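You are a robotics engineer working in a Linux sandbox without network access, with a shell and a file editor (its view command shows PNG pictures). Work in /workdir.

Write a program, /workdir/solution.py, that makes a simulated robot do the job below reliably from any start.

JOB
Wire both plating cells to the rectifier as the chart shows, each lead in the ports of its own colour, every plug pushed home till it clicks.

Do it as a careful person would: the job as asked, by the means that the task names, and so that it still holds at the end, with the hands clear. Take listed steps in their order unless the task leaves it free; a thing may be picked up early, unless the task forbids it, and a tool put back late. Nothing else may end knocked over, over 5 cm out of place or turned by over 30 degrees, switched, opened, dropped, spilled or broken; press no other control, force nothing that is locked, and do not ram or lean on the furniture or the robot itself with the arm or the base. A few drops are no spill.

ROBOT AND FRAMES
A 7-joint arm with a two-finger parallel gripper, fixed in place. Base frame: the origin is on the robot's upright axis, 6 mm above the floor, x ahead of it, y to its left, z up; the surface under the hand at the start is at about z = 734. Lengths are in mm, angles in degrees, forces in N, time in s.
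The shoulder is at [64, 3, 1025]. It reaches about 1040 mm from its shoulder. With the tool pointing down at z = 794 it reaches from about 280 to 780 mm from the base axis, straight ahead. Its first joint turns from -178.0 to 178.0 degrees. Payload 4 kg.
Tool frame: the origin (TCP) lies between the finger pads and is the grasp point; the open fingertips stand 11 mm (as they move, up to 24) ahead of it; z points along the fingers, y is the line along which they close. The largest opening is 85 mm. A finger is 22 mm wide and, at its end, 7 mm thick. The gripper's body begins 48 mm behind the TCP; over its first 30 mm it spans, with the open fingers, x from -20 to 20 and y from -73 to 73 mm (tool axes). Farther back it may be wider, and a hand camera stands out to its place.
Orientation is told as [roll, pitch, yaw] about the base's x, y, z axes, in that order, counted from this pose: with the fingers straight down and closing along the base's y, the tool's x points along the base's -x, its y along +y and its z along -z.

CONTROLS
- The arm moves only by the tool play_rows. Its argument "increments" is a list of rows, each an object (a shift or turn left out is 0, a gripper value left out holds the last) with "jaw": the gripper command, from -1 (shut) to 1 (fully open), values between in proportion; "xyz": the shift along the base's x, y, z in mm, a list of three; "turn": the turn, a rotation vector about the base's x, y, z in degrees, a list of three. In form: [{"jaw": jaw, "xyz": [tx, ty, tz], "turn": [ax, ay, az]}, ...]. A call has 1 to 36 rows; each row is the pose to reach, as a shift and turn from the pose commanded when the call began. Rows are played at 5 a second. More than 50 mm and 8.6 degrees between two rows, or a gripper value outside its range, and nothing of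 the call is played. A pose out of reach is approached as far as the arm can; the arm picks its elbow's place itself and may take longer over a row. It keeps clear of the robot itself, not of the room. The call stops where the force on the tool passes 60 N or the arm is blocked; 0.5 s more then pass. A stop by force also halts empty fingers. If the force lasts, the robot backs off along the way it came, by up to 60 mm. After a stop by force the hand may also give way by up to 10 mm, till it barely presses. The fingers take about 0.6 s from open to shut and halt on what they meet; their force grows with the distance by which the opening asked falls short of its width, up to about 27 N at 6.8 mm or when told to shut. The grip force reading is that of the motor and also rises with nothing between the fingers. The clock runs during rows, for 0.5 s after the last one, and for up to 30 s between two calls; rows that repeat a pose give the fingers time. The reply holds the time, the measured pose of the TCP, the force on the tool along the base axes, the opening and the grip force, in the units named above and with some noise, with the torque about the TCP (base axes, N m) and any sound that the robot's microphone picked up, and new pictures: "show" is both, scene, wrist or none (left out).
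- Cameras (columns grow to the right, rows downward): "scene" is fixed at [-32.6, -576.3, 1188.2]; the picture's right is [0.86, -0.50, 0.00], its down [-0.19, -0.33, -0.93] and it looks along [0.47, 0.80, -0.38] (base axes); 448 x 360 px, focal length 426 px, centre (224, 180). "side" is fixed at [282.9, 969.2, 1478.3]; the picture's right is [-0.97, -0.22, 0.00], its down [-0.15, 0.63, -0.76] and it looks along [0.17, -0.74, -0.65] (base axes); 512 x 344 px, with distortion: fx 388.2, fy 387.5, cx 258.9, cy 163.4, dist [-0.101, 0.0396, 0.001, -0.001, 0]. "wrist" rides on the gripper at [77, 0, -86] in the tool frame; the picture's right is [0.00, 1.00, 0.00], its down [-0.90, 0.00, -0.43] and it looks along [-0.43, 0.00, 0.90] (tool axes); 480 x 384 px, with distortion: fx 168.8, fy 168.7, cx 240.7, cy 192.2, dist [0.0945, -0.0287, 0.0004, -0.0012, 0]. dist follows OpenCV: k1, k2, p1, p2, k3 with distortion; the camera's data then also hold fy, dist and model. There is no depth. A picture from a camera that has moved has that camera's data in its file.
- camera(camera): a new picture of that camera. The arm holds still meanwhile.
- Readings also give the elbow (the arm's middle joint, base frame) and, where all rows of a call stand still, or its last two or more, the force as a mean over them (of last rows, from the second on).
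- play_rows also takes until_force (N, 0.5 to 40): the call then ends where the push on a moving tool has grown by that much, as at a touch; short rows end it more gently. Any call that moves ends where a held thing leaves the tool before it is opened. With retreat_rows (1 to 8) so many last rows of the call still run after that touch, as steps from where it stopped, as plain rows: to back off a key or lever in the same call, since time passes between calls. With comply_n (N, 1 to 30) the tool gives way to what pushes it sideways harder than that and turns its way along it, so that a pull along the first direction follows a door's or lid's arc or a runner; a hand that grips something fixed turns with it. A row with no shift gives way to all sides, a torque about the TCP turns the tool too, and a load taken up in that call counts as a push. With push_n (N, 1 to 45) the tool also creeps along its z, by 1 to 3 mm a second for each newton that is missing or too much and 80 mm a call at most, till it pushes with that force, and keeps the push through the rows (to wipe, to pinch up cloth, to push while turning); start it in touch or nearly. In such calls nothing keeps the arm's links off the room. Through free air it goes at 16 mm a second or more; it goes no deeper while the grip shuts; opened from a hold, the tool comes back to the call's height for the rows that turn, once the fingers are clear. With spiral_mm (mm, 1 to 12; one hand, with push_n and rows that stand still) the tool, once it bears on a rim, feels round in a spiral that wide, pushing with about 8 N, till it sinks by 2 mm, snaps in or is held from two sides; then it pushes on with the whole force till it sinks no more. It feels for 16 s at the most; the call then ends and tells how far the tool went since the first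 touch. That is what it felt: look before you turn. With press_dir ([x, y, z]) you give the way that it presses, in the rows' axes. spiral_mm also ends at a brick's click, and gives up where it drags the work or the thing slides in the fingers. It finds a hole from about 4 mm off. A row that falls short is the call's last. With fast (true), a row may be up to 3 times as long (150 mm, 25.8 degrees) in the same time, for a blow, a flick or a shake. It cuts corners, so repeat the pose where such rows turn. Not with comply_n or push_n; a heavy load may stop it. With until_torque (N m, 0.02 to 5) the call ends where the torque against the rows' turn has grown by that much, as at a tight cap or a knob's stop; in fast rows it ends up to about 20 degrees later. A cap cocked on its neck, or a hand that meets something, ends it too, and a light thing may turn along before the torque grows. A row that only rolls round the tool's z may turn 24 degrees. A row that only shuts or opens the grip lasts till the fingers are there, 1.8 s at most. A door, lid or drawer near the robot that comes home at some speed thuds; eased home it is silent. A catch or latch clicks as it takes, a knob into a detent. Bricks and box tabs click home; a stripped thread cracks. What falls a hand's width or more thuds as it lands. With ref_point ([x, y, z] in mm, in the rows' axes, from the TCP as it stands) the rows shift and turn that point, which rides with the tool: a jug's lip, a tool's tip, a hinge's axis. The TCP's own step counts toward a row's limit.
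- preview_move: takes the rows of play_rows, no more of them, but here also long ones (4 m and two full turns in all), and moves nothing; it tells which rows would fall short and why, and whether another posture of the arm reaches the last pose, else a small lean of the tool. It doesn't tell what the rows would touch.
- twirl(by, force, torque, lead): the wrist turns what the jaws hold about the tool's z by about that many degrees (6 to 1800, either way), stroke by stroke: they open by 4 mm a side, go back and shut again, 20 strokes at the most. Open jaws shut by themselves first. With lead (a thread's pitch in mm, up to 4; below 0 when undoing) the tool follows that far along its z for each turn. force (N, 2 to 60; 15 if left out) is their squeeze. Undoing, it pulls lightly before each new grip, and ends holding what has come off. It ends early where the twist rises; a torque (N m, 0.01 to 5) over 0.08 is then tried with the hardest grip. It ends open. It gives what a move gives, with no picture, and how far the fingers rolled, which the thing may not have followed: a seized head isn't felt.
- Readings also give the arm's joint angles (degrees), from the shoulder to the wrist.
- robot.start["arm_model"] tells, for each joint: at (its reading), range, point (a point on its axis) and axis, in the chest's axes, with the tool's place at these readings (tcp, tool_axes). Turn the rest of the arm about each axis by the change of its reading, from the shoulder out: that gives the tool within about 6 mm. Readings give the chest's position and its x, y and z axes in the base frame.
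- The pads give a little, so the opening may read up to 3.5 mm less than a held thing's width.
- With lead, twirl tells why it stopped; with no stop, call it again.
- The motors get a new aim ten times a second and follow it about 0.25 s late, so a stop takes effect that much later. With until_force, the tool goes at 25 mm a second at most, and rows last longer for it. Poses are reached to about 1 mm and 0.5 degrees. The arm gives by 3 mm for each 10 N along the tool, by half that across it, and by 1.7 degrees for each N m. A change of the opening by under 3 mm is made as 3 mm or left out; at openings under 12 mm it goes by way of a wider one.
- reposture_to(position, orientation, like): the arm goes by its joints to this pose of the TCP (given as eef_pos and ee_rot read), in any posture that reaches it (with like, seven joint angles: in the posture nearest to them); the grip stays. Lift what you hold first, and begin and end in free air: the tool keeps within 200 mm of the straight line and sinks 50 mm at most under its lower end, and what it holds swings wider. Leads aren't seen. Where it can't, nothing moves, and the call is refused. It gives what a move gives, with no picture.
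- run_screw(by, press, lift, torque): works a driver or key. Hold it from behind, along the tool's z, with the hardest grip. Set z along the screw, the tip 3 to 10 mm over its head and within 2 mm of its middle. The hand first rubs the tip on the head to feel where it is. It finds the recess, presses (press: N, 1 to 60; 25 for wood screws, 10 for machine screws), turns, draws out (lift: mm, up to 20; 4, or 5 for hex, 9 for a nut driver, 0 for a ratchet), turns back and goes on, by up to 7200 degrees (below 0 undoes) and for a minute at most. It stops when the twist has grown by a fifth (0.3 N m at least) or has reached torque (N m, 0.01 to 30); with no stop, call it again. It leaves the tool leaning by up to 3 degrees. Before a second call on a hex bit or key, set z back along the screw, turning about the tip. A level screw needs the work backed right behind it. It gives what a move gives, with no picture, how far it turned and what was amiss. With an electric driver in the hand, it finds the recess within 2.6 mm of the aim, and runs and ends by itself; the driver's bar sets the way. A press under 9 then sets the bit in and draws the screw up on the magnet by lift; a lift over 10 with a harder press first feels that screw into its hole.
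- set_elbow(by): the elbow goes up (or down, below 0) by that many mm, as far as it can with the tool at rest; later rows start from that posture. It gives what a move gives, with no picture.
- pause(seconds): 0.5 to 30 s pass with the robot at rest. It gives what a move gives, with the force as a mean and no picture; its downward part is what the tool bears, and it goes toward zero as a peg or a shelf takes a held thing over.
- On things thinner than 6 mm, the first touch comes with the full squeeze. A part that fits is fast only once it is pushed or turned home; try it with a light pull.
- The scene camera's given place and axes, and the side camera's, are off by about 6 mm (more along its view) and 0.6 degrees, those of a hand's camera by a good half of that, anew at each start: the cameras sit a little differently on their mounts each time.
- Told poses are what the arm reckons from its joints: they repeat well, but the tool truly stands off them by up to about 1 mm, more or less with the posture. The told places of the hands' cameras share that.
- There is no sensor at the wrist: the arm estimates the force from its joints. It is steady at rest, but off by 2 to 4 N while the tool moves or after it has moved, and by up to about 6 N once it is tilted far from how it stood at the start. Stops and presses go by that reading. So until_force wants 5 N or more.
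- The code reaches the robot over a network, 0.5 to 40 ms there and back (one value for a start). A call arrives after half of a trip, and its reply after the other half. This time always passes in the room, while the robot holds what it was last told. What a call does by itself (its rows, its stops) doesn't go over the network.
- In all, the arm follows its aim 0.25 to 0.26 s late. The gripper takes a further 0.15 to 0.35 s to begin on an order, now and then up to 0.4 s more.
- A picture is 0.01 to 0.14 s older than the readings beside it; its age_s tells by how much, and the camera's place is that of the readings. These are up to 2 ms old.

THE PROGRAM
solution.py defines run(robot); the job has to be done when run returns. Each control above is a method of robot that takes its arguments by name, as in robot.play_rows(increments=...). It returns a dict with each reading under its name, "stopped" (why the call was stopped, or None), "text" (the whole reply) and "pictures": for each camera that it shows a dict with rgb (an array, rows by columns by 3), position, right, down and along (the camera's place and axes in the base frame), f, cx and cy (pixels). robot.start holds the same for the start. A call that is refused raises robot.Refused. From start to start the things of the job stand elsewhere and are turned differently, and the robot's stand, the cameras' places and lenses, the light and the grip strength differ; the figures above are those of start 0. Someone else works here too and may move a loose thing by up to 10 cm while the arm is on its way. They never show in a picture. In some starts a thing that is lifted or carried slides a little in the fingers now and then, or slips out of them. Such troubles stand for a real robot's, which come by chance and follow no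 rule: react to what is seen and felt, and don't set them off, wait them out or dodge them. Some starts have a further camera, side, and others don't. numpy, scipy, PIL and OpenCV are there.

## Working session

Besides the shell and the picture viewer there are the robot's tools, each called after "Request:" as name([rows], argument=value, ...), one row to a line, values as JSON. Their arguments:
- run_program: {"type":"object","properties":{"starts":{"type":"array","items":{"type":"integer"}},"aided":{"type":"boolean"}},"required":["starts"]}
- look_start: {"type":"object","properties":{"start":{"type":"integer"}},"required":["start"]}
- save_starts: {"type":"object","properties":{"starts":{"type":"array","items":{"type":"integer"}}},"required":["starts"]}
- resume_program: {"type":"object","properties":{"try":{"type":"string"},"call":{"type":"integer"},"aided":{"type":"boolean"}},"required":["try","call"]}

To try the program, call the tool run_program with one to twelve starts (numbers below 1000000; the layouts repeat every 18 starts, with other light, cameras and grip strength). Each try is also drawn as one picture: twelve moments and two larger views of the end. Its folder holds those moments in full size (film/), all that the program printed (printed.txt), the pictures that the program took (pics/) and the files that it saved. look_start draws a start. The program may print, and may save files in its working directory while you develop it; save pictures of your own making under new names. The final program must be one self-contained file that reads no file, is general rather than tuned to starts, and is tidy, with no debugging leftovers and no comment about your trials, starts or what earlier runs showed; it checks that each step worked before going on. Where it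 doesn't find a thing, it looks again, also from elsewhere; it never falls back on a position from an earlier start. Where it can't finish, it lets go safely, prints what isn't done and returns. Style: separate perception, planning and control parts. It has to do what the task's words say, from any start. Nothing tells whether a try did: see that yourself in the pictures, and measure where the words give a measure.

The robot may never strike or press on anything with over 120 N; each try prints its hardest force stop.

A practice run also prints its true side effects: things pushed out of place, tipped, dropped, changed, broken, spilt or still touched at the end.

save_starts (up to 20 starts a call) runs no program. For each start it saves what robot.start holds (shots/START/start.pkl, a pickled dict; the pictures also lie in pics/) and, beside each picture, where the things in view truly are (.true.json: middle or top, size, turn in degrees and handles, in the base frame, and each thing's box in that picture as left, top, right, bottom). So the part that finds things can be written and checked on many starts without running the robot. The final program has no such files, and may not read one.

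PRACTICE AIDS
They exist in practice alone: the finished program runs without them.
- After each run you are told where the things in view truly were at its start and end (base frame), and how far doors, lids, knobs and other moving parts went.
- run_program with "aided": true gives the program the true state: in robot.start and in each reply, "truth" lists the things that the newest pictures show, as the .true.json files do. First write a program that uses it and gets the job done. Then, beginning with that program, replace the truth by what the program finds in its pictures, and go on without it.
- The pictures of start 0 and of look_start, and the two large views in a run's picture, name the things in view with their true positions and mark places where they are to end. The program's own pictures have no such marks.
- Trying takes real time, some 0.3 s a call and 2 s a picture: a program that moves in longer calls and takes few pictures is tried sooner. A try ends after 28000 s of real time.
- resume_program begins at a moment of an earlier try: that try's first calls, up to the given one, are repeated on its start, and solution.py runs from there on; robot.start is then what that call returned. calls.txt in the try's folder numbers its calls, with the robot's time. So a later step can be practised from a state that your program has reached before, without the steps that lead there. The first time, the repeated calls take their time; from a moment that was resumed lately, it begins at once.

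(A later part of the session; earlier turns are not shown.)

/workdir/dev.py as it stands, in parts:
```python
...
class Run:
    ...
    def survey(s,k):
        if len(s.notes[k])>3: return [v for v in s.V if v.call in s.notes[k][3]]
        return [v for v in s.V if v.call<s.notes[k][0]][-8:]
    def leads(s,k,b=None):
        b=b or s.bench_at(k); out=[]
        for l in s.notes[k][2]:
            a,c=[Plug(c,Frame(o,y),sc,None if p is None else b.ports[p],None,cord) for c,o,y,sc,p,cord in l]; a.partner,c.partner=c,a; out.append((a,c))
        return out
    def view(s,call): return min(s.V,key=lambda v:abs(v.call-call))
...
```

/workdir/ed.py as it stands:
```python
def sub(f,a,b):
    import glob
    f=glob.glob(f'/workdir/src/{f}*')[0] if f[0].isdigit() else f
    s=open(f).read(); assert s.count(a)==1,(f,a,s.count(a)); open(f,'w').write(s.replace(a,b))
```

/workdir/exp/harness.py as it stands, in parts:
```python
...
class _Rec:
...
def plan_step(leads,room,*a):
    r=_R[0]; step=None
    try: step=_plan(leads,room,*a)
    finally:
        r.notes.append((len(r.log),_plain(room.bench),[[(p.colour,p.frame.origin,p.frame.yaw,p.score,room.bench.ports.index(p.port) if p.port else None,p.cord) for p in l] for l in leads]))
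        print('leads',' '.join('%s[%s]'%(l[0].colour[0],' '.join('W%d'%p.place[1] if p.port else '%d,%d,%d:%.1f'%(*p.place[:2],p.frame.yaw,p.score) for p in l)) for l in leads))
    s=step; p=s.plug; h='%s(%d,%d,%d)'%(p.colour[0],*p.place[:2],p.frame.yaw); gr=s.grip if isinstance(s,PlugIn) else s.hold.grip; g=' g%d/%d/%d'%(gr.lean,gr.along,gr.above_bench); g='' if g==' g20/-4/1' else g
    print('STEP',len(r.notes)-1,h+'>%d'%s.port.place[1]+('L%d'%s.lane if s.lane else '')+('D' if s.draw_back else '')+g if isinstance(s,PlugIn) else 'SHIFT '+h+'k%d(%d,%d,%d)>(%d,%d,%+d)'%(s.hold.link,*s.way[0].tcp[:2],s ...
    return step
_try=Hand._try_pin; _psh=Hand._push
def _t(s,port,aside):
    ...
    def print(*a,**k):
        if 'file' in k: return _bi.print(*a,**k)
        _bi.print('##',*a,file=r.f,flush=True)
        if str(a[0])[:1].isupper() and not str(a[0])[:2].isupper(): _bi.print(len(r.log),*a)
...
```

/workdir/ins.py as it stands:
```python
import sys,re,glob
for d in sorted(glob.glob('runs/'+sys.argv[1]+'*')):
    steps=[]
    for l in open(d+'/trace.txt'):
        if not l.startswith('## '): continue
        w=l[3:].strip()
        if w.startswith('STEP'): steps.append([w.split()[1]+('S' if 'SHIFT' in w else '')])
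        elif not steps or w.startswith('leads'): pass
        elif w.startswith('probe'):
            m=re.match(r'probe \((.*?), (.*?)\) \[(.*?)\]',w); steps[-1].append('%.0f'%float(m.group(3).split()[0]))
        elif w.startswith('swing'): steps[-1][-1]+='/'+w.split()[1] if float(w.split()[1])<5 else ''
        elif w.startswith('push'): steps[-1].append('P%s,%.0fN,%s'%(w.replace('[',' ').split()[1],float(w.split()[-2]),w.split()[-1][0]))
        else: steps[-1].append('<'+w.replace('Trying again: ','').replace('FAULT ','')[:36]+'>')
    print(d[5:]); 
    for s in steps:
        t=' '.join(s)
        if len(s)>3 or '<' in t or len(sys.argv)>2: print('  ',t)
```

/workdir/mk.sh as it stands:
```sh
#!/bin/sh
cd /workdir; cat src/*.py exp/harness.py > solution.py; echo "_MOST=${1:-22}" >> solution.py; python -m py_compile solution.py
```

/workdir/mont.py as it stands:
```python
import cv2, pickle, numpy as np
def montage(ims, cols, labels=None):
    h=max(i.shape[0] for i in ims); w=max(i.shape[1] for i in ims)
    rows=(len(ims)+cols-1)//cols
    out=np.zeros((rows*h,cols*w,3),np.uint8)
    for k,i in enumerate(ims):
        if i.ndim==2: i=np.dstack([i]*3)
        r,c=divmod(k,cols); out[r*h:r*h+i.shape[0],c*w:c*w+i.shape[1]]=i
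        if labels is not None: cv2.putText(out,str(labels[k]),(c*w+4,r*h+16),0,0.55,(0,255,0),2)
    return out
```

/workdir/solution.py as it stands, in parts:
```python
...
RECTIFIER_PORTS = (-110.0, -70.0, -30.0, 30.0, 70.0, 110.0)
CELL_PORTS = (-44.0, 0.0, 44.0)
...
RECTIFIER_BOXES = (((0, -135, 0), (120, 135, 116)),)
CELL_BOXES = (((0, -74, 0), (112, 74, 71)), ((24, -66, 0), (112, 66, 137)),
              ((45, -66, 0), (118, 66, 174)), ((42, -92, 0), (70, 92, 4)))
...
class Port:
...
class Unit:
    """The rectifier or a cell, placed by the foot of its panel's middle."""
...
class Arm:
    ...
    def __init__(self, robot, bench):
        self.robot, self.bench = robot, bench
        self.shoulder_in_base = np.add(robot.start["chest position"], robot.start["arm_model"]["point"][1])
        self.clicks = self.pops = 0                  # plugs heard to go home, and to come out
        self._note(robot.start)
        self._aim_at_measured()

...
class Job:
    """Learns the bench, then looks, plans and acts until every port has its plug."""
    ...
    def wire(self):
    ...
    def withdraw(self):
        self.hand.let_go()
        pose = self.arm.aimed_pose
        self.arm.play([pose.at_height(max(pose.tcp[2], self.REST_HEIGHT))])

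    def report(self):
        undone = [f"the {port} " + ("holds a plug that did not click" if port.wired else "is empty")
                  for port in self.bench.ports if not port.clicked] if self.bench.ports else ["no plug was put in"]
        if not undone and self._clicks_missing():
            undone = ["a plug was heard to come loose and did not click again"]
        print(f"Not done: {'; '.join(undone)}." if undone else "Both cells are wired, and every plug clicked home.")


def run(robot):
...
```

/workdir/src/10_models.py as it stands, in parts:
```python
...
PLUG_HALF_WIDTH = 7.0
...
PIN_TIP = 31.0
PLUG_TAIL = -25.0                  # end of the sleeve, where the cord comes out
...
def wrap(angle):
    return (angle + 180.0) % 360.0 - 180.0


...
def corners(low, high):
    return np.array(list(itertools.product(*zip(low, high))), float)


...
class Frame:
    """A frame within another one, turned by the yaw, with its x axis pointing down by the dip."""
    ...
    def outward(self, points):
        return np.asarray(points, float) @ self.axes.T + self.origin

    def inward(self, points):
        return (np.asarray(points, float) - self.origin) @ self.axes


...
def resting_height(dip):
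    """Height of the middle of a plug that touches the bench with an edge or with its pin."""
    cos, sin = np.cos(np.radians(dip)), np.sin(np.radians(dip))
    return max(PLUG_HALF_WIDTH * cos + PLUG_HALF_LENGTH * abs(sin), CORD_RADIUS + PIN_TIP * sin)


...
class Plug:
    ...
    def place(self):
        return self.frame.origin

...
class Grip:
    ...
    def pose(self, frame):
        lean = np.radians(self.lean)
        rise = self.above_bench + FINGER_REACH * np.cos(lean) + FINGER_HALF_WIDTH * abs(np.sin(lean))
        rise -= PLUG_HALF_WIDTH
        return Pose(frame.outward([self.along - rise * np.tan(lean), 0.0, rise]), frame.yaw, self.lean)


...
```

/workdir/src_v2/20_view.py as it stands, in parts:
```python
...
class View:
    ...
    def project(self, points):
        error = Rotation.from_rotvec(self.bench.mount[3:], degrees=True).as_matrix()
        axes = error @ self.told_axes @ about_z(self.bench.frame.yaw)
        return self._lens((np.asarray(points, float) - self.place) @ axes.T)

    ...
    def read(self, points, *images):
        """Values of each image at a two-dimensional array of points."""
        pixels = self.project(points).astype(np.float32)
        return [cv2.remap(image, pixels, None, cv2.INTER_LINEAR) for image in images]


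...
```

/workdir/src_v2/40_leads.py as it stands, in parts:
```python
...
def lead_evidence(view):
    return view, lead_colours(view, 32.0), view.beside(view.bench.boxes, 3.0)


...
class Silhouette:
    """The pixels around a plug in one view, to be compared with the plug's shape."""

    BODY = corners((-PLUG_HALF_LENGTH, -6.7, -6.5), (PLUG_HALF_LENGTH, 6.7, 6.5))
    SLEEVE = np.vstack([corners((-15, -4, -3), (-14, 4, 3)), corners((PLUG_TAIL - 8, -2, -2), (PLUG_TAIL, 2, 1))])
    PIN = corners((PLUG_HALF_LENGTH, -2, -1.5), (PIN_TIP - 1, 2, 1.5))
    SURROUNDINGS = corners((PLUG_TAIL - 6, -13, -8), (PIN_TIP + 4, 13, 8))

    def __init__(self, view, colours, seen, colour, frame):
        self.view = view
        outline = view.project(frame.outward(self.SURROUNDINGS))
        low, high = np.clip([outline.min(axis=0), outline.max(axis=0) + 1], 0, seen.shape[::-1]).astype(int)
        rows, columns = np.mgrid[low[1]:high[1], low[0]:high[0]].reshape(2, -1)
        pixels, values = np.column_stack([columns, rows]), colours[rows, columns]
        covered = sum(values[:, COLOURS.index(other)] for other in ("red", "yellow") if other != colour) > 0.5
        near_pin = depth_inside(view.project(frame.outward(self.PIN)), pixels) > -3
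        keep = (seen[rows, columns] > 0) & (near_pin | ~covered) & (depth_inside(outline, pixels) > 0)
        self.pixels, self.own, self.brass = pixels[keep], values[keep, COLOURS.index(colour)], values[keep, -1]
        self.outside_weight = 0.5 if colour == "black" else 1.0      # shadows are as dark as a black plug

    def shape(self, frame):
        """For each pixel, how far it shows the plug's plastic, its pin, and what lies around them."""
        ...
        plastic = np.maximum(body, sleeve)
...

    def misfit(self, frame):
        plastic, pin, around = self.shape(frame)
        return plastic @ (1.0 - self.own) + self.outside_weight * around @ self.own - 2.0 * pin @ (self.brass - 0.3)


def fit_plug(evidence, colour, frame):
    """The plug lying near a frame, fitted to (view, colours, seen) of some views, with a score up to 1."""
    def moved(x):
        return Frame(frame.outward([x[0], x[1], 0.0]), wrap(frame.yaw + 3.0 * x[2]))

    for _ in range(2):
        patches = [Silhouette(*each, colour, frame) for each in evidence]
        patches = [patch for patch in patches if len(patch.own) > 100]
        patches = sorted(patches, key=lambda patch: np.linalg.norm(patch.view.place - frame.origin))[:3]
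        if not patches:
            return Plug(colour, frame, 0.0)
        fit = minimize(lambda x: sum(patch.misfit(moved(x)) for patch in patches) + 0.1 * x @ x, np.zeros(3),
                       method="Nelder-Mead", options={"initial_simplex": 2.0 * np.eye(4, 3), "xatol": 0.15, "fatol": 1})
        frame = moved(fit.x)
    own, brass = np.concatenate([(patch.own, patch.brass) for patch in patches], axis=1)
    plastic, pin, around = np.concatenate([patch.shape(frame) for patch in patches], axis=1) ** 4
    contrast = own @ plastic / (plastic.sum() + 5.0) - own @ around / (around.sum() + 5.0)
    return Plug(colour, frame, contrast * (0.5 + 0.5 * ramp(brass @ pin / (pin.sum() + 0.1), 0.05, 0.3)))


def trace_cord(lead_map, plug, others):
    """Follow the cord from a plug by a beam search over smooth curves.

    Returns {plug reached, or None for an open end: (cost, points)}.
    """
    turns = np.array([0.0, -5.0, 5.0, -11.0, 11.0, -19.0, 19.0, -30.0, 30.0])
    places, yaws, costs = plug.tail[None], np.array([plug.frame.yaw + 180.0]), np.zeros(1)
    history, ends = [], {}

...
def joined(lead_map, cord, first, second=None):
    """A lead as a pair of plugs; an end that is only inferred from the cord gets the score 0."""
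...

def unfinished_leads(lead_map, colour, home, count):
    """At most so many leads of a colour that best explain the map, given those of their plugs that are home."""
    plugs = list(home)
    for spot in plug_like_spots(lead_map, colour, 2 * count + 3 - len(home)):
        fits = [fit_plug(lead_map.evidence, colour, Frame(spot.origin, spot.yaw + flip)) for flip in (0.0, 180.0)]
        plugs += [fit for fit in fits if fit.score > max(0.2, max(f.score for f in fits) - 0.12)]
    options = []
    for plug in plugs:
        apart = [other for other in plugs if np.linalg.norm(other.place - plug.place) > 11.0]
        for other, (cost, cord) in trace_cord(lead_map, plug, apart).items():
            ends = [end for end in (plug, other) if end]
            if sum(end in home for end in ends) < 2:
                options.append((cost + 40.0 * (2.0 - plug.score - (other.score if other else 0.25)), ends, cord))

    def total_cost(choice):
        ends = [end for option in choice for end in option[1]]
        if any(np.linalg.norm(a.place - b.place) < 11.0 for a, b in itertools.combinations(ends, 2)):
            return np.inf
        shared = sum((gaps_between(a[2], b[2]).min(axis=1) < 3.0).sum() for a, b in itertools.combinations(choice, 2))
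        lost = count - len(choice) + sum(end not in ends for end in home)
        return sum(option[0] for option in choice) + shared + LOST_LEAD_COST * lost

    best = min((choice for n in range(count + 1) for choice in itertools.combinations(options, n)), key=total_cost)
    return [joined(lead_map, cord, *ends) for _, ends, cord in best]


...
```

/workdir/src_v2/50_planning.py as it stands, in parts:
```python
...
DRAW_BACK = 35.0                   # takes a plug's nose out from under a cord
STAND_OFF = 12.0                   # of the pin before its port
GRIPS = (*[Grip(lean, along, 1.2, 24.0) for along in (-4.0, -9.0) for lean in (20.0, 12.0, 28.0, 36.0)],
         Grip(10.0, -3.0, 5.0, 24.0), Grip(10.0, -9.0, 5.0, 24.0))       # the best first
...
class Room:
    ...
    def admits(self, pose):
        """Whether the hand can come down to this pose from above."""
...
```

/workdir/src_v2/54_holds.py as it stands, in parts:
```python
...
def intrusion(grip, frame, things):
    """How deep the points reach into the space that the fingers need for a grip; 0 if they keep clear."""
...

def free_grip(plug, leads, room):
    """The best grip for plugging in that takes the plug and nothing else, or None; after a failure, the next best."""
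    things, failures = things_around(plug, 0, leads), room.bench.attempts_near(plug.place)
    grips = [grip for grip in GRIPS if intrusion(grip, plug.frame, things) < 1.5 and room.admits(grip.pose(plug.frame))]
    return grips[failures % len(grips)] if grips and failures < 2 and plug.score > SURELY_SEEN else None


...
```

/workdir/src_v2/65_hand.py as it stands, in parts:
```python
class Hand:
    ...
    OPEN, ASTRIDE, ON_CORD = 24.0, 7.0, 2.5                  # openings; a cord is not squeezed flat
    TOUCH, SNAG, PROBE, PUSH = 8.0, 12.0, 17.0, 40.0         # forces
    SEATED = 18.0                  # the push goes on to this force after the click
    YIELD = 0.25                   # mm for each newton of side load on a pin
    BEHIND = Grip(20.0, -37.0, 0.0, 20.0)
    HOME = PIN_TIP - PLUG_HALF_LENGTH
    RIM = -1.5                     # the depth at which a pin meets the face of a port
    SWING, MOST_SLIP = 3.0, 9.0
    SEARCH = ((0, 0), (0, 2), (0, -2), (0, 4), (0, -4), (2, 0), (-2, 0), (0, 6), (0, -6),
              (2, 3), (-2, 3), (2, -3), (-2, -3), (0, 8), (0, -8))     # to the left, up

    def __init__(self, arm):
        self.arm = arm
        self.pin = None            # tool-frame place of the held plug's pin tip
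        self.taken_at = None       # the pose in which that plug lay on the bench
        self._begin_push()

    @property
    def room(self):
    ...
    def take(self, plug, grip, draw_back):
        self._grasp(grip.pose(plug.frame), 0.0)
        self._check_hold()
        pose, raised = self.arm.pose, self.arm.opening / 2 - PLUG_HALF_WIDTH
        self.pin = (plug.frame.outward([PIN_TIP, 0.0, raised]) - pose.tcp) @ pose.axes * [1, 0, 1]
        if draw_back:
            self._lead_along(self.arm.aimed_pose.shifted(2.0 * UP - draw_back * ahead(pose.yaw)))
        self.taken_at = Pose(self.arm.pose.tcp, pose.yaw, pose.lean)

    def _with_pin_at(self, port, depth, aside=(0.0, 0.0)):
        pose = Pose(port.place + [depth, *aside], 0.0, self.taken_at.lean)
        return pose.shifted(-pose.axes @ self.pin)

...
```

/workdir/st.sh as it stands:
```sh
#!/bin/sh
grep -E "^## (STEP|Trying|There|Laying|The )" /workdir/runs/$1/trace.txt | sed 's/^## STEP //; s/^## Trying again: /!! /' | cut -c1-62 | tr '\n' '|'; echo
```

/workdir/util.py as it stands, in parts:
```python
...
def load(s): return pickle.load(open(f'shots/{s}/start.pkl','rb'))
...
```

```bash
cd /workdir && python - <<'E'
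from ed import sub
sub('40','''    SURROUNDINGS = corners((PLUG_TAIL - 6, -13, -8), (PIN_TIP + 4, 13, 8))

    def __init__(self, view, colours, seen, colour, frame):
        self.view = view
        outline = view.project(frame.outward(self.SURROUNDINGS))
''','''
    def __init__(self, view, colours, seen, colour, frame, headroom):
        self.view = view
        outline = view.project(frame.outward(corners((PLUG_TAIL - 6, -13, -8), (PIN_TIP + 4, 13, 8 + headroom))))
''')
sub('40','''    def misfit(self, frame):
        plastic, pin, around = self.shape(frame)
        return plastic @ (1.0 - self.own) + self.outside_weight * around @ self.own - 2.0 * pin @ (self.brass - 0.3)

''','''    def misfit(self, frame, pin_weight=2.0):
        plastic, pin, around = self.shape(frame)
        return (plastic @ (1.0 - self.own) + self.outside_weight * around @ self.own
                - pin_weight * pin @ (self.brass - 0.3))


def silhouettes(evidence, colour, frame, headroom=0.0):
    """The silhouettes at a frame in the views that show it, the nearest first."""
    patches = [Silhouette(*each, colour, frame, headroom) for each in evidence]
    return sorted((patch for patch in patches if len(patch.own) > 100),
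                  key=lambda patch: np.linalg.norm(patch.view.place - frame.origin))

''')
sub('40','''        patches = [Silhouette(*each, colour, frame) for each in evidence]
        patches = [patch for patch in patches if len(patch.own) > 100]
        patches = sorted(patches, key=lambda patch: np.linalg.norm(patch.view.place - frame.origin))[:3]
''','''        patches = silhouettes(evidence, colour, frame)[:3]
''')
sub('40','''def trace_cord(''','''def fit_tilt(evidence, plug):
    """Fit a loose plug's dip and height as well, and note them if it does not lie flat."""
    patches = silhouettes(evidence, plug.colour, plug.frame, 16.0)[:4]
    pin_weight = 6.0 if plug.colour == "black" else 2.0              # a pin is never mistaken for a shadow

    def moved(x):
        rise = resting_height(3.0 * x[3]) + abs(x[4]) - PLUG_HALF_WIDTH
        return Frame(plug.frame.outward([x[0], x[1], rise]), wrap(plug.frame.yaw + 3.0 * x[2]), 3.0 * x[3])

    def cost(x):
        return sum(patch.misfit(moved(x), pin_weight) for patch in patches) + 0.1 * x @ x + abs(x[4])

    fits = [minimize(cost, start, method="Nelder-Mead",
                     options={"initial_simplex": start + 2.0 * np.eye(6, 5), "xatol": 0.15, "fatol": 0.5})
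            for start in ([0, 0, 0, -5.0, 0], [0, 0, 0, 2.0, 0])]
    frame = moved(min(fits, key=lambda fit: fit.fun).x)
    if len(patches) > 1 and abs(frame.dip) > 3.5:
        plug.tilted, plug.frame = frame, Frame(np.array([*frame.origin[:2], PLUG_HALF_WIDTH]), frame.yaw)


def trace_cord(''')
sub('40','''    return [joined(lead_map, cord, *ends) for _, ends, cord in best]
''','''    for plug in (end for _, ends, _ in best for end in ends if not end.port):
        fit_tilt(lead_map.evidence, plug)
    return [joined(lead_map, cord, *ends) for _, ends, cord in best]
''')
sub('50','''STAND_OFF = 12.0 ''','''PORT_LEANS = (10.0, 38.0)          # the hand has room at the ports between these
STAND_OFF = 12.0 ''')
sub('54','''def free_grip(plug, leads, room):''','''def levelling_lean(plug, lean):
    """The lean at a port that best levels a plug that was taken with the given lean."""
    return float(np.clip(lean + plug.dip, *PORT_LEANS))


def free_grip(plug, leads, room):''')
sub('54','''    return grips[failures % len(grips)]''','''    grips.sort(key=lambda grip: abs(grip.lean + plug.dip - levelling_lean(plug, grip.lean)))
    return grips[failures % len(grips)]''')
sub('65','''        self.taken_at = None       # the pose in which that plug lay on the bench
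''','''        self.level_lean = None     # the hand's lean at which that plug is level
        self.taken_at = None       # the pose in which it lay on the bench
''')
sub('65','''        self.pin = (plug.frame.outward([PIN_TIP, 0.0, raised]) - pose.tcp) @ pose.axes * [1, 0, 1]
''','''        tip = plug.tilted.outward([PIN_TIP, 0.0, 0.0]) if plug.tilted else plug.frame.outward([PIN_TIP, 0.0, raised])
        self.pin, self.level_lean = (tip - pose.tcp) @ pose.axes * [1, 0, 1], levelling_lean(plug, pose.lean)
''')
sub('65','''0.0, self.taken_at.lean)''','''0.0, self.level_lean)''')
sub('65','''    SEARCH = ((0, 0), (0, 2), (0, -2), (0, 4), (0, -4), (2, 0), (-2, 0), (0, 6), (0, -6),
              (2, 3), (-2, 3), (2, -3), (-2, -3), (0, 8), (0, -8))     # to the left, up
''','''    SEARCH = ((0, 0), (0, 2), (0, -2), (0, 4), (0, -4), (0, 6), (0, -6), (2, 0), (-2, 0))      # to the left, up
''')
E
cat > t22.py <<'E'
from dev import *
from multiprocessing import Pool
def one(d):
    r=Run(d); out=[]
    for row in pickle.load(open('t20.pkl','rb')):
        st=row[1]
        if row[0]!=d: continue
        k=int(st.split()[0]); x,y,_=map(float,st.split('(')[1].split(')')[0].split(','))
        plug=min((p for l in r.leads(k) for p in l),key=lambda p:np.hypot(p.place[0]-x,p.place[1]-y)); f=plug.frame
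        ev=[lead_evidence(v) for v in r.survey(k)]; t=time.time(); fit_tilt(ev,plug); t=time.time()-t
        out.append((*row[:5],plug.dip,(plug.tilted or f).outward([31,0,0])[2]-7,f.inward(plug.place)[:2],plug.frame.yaw-f.yaw,t))
    return out
if __name__=='__main__':
    ds=[d[5:] for d in sorted(glob.glob('runs/01[346]_*')+glob.glob('runs/020_start7[49]'))]
    with Pool(2) as p: R=sum(p.map(one,ds,1),[])
    np.set_printoptions(precision=1); print(len(R),np.mean([r[-1] for r in R]))
    for r in R:
        if (r[5] or len(r[3])>1 and not r[4]): print(r[0][-2:],r[1][:22],len(r[3]),r[3][-1],r[4] or '','dip %.0f tip %.1f'%r[5:7],r[7],'%.0f'%r[8])
E
time OMP_NUM_THREADS=1 timeout 570 python t22.py
```

```text
336 0.3480927213316872
39 7 b(-256,-95,106)>-70  1 ('0, 0', 5.5)  dip 6 tip -1.8 [-0.6 -0.2] 2
40 9 y(-126,79,66)>-110D  1 ('0, 0', 6.2)  dip 7 tip -0.9 [-0.4  1. ] -3
49 7 y(-241,312,88)>260 4 ('0, 0', -1.4)  dip 6 tip -0.9 [-0.1 -0.1] 0
49 17 y(-310,213,75)>260 4 ('0, 0', -2.3)  dip 10 tip -2.0 [ 0.7 -0.8] 2
49 23 b(-190,-39,67)>-70 6 ('0, 4', 4.5)  dip 13 tip -3.8 [0.1 0.4] -2
53 16 b(-211,251,29)>70 2 ('0, 2', 5.3)  dip 7 tip -1.9 [-0.3 -0.3] 0
61 13 y(-149,-67,56)>-215 6 ('0, 4', 2.2)  dip 12 tip -2.5 [1.  1.5] -6
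66 16 b(-240,169,-26)>70D 2 ('0, 2', 2.3)  dip -5 tip 3.8 [0.2 0.5] -0
70 3 b(-116,-146,24)>-70 1 ('0, 0', 6.1)  dip 4 tip -1.3 [-0.2  0.1] 3
85 14 b(-210,293,-32)>70D 10 ('0, -4', 7.3)  dip -7 tip 5.7 [ 0.5 -0.9] -3
74 7 b(-176,-277,-64)>-30 6 ('2, 0', 3.4) 2 -2.1 dip -15 tip 11.6 [-0.6 -0.5] -1
74 10 b(-174,-282,-65)>-3 5 ('0, -4', 5.4)  dip -15 tip 11.8 [ 0.3 -0.6] -1
74 11 b(-164,-295,-60)>-3 8 ('0, 6', 7.0) -4 -4.5 dip -17 tip 12.9 [-1.3 -0.3] -1
74 13 b(-180,-302,-66)>-3 6 ('2, 0', 6.6)  dip -17 tip 13.1 [-0.4 -0.2] 0
74 15 b(-177,-304,-65)>-3 4 ('0, 4', 6.3)  dip -15 tip 11.6 [-0.4 -0.1] -0
74 17 b(-175,-259,-48)>-3 10 ('2, 3', 3.6) -5 -3.4 dip -18 tip 13.7 [ 0.1 -1. ] -3
74 18 b(-169,-258,-37)>-3 4 ('0, 4', 8.7) 1 -4.6 dip -17 tip 13.1 [ 0.1 -0.3] -1
74 20 b(-137,-283,-34)>-3 4 ('0, 4', 2.9)  dip -23 tip 17.5 [-0.5 -1.7] -7
74 22 b(-139,-327,-50)>-3 3 ('0, -2', 4.3) 6 -3.4 dip -23 tip 17.1 [-1.1 -0.2] 0
74 24 b(-133,-324,-52)>-3 4 ('0, 4', 10.2)  dip -17 tip 13.3 [-0.4 -0.4] -2
74 28 r(-223,-256,-77)>-2 2 ('0, 2', 6.1) -11 5.9 dip -5 tip 3.7 [ 0.4 -0.1] -0
74 29 b(-132,-362,-61)>-3 2 ('0, 2', 5.6) 15 -5.0 dip -12 tip 9.3 [ 1.7 -1.2] -1
79 14 b(-181,285,7)>70L-2 4 ('0, 4', 4.6)  dip 0 tip 0.0 [0. 0.] 0
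79 17 b(-252,207,-63)>70 3 ('0, -2', 5.2) 11 -0.7 dip -15 tip 11.3 [ 1.3 -0.2] 1
79 18 b(-250,200,-70)>70  3 ('0, -2', 6.8)  dip -20 tip 15.2 [3.2 0.2] 0
79 23 b(-232,279,-50)>70 4 ('0, 4', 7.7) -9 1.4 dip -25 tip 19.1 [ 5.6 -1.5] -2
79 24 b(-224,262,-57)>70  2 ('0, 2', 6.8) 16 -1.8 dip -30 tip 21.8 [-1.9  1.8] 9
79 25 b(-212,268,-25)>70  1 ('0, 0', 8.4) 11 -5.1 dip -30 tip 21.8 [ 3.  -3.3] -6
79 26 b(-191,259,-21)>70D 2 ('0, 2', 5.9)  dip -17 tip 12.8 [ 1.6 -0.1] 0
79 28 b(-263,286,-58)>70  1 ('0, 0', 11.0)  dip -29 tip 21.6 [2.9 1.3] 10
real	2m2.419s
user	3m58.814s
sys	0m3.276s
```

```bash
cd /workdir && cat > mkres.py <<'E'
import pickle,sys,subprocess,numpy as np
subprocess.run(['./mk.sh',sys.argv[1]])
T={}
for a in sys.argv[2:]:
    d,k=a.split(':'); n=pickle.load(open(f'runs/{d}/notes.pkl','rb'))[int(k)]; L=pickle.load(open(f'runs/{d}/log.pkl','rb'))
    o,y,m,feet,ports=n[1]; call=n[0]-2; print(d,'resume at',call,L[call][0])
    T[L[call][2]['t']]=(o.tolist(),float(y),m.tolist(),[f.tolist() for f in feet],[(p[0].tolist(),*p[1:]) for p in ports],L[0][2]['arm_model']['point'][1])
open('solution.py','a').write(f'''
_T={T!r}
def _run(robot):
    o,y,m,feet,ports,sh=_T[min(_T,key=lambda t:abs(t-robot.start['t']))]
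    robot.start['arm_model']={{'point':[0,sh]}}
    job=Job(robot); b=job.bench; b.frame,b.mount=Frame(np.array(o),y),np.array(m)
    b.units=[Unit(np.array(feet[0]),RECTIFIER_PORTS,RECTIFIER_BOXES)]+[Unit(np.array(f),CELL_PORTS,CELL_BOXES) for f in feet[1:]]
    b.ports=[Port(np.array(p[0]),*p[1:],p[-1]) for p in ports]; job.arm.clicks=sum(p.wired for p in b.ports)
    job.wire(); job.withdraw(); job.report()
''')
E
python mkres.py 4 020_start74:7 020_start79:18
```

```text
020_start74 resume at 483 play_rows
020_start79 resume at 1148 play_rows
```

Request:
resume_program(try="020_start74", call=483)

```text
start 74: the program ran to its end; ended at 1029 s after 140 calls; force stops 0; side effects: none; picture: runs/021_start74/film.png
truly, at the start (base frame, mm): black lead middle [350.0, 510.0, 739.0]; black plug middle [467.0, 544.0, 743.0], turned -93.0 degrees; black plug middle [463.0, 464.0, 743.0], turned -93.0 degrees; yellow lead middle [378.0, 301.0, 739.0]; yellow plug middle [450.0, 399.0, 743.0], turned -56.0 degrees; yellow plug middle [495.0, 333.0, 743.0], turned -56.0 degrees; red lead middle [589.0, 172.0, 739.0]; red plug middle [579.0, 207.0, 743.0], turned -56.0 degrees; red plug middle [623.0, 141.0, 743.0], turned -56.0 degrees; yellow lead middle [425.0, 116.0, 739.0]; yellow plug middle [540.0, 158.0, 743.0], turned -89.0 degrees; yellow plug middle [541.0, 78.0, 743.0], turned -89.0 degrees; black lead middle [435.0, -42.0, 739.0]; black plug middle [543.0, 16.0, 743.0], turned -81.0 degrees; black plug middle [555.0, -63.0, 743.0], turned -81.0 degrees; red lead middle [445.0, -204.0, 739.0]
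truly, at the end (base frame, mm): black lead middle [350.0, 510.0, 739.0]; black plug middle [467.0, 544.0, 743.0], turned -93.0 degrees; black plug middle [463.0, 464.0, 743.0], turned -93.0 degrees; yellow lead middle [506.0, 349.0, 756.0]; yellow plug middle [563.0, 447.0, 776.0], turned -86.0 degrees; yellow plug middle [654.0, 303.0, 776.0], turned -86.0 degrees; red lead middle [578.0, 246.0, 749.0]; red plug middle [551.0, 245.0, 743.0], turned -62.0 degrees; red plug middle [659.0, 224.0, 776.0], turned -86.0 degrees; yellow lead middle [521.0, 54.0, 750.0]; yellow plug middle [670.0, 84.0, 776.0], turned -86.0 degrees; yellow plug middle [582.0, -34.0, 744.0], turned -103.0 degrees; black lead middle [514.0, 51.0, 740.0]; black plug middle [652.0, 121.0, 743.0], turned -78.0 degrees; black plug middle [557.0, -97.0, 748.0], turned -148.0 degrees; red lead middle [445.0, -204.0, 739.0]
17 There is no plug in the yellow port of the nickel channel any more.
17 There is no plug in the black port of the nickel channel any more.
141 Not done: the red port of the zinc cell is empty; the black port of the zinc cell is empty; the black port of the nickel cell is empty; the red port of the nickel cell is empty; the black port of the zinc channel is empty; the black port of the nickel channel is empty; the red port of the nickel channel is empty.
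steps 4 real 251 cpu 58
```

Request:
resume_program(try="020_start79", call=1148)

```text
start 79: the program ran to its end; ended at 2002 s after 138 calls; force stops 0; side effects: none; picture: runs/022_start79/film.png
truly, at the start (base frame, mm): black lead middle [351.0, 410.0, 734.0]; black plug middle [471.0, 434.0, 738.0], turned -98.0 degrees; black plug middle [460.0, 355.0, 738.0], turned -98.0 degrees; yellow lead middle [329.0, 250.0, 734.0]; yellow plug middle [437.0, 306.0, 738.0], turned -82.0 degrees; yellow plug middle [449.0, 227.0, 738.0], turned -82.0 degrees; red lead middle [440.0, 200.0, 734.0]; red plug middle [565.0, 235.0, 738.0], turned -115.0 degrees; red plug middle [531.0, 163.0, 738.0], turned -115.0 degrees; yellow lead middle [414.0, -13.0, 734.0]; yellow plug middle [511.0, 60.0, 738.0], turned -72.0 degrees; yellow plug middle [536.0, -16.0, 738.0], turned -72.0 degrees; black lead middle [383.0, -180.0, 734.0]; black plug middle [450.0, -78.0, 738.0], turned -53.0 degrees; black plug middle [499.0, -141.0, 738.0], turned -52.0 degrees; red lead middle [445.0, -329.0, 734.0]
truly, at the end (base frame, mm): black lead middle [506.0, 259.0, 767.0]; black plug middle [552.0, 393.0, 771.0], turned -86.0 degrees; black plug middle [645.0, 164.0, 770.0], turned -87.0 degrees; yellow lead middle [496.0, 251.0, 752.0]; yellow plug middle [555.0, 349.0, 771.0], turned -86.0 degrees; yellow plug middle [643.0, 204.0, 771.0], turned -87.0 degrees; red lead middle [516.0, 173.0, 752.0]; red plug middle [557.0, 305.0, 771.0], turned -86.0 degrees; red plug middle [647.0, 125.0, 771.0], turned -87.0 degrees; yellow lead middle [514.0, -50.0, 750.0]; yellow plug middle [656.0, -15.0, 771.0], turned -87.0 degrees; yellow plug middle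 [583.0, -126.0, 771.0], turned -87.0 degrees; black lead middle [528.0, -86.0, 750.0]; black plug middle [654.0, 25.0, 771.0], turned -86.0 degrees; black plug middle [588.0, -214.0, 771.0], turned -87.0 degrees; red lead middle [562.0, -42.0, 766.0]
58 Trying again: the fingers met no plug in the black port of the zinc channel.
139 Both cells are wired, and every plug clicked home.
steps 3 real 221 cpu 20
```

```bash
cd /workdir && for d in runs/02[12]_*; do ./st.sh ${d#runs/}; python ins.py ${d#runs/} all | cut -c1-170; done
```

```text
## There is no plug in the yellow port of the nickel channel a|## There is no plug in the black port of the nickel channel an|0 y(-44,-112,-15)>-110|1 y(-211,215,20)>259|2 y(-161,144,-16)>110|3 SHIFT r(-74,26,-175)k8(-84,90,0)>(-128,99,+0) g0/0/0|
021_start74
   0 9/0.7 P5.5,20N,T
   1 10/1.0 P5.8,23N,T
   2 9/0.7 P4.6,19N,T
   3S <Not done: the red port of the zinc c>
0 b(-247,196,-71)>70 g10/-3/5|!! the fingers met no plug in the black port of the zinc chann|1 SHIFT b(-31,74,-22)k2(-82,95,-23)>(-165,77,+0) g0/0/0|2 b(-125,53,-49)>70 g28/-4/1|
022_start79
   0 -0/1.8 P20.7,33N,F/0.6 P16.6,2N,F <the fingers met no plug in the black>
   1S
   2 9/0.5 P5.5,22N,T <Both cells are wired, and every plug>
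```

```bash
cd /workdir && python - <<'E'
from ed import sub
sub('54','''def free_grip(plug, leads, room):''','''def levelling_grips(plug):
    """The grips with which a plug can be held about as level as is possible, the best first."""
    slants = [abs(grip.lean + plug.dip - levelling_lean(plug, grip.lean)) for grip in GRIPS]
    return [GRIPS[k] for k in np.argsort(slants, kind="stable") if slants[k] < min(slants) + 5.0]


def free_grip(plug, leads, room):''')
sub('54','''    grips = [grip for grip in GRIPS if intrusion(grip, plug.frame, things) < 1.5 and room.admits(grip.pose(plug.frame))]
    grips.sort(key=lambda grip: abs(grip.lean + plug.dip - levelling_lean(plug, grip.lean)))
''','''    grips = [grip for grip in levelling_grips(plug)
             if intrusion(grip, plug.frame, things) < 1.5 and room.admits(grip.pose(plug.frame))]
''')
h=open('exp/harness.py').read()
h=h.replace("    return step\n","    if p.dip and isinstance(s,PlugIn): print('DIP',round(p.dip),g)\n    return step\n")
open('exp/harness.py','w').write(h)
E
./mk.sh 40; awk 'length>120' src/*.py | wc -l
```

```text
0
```

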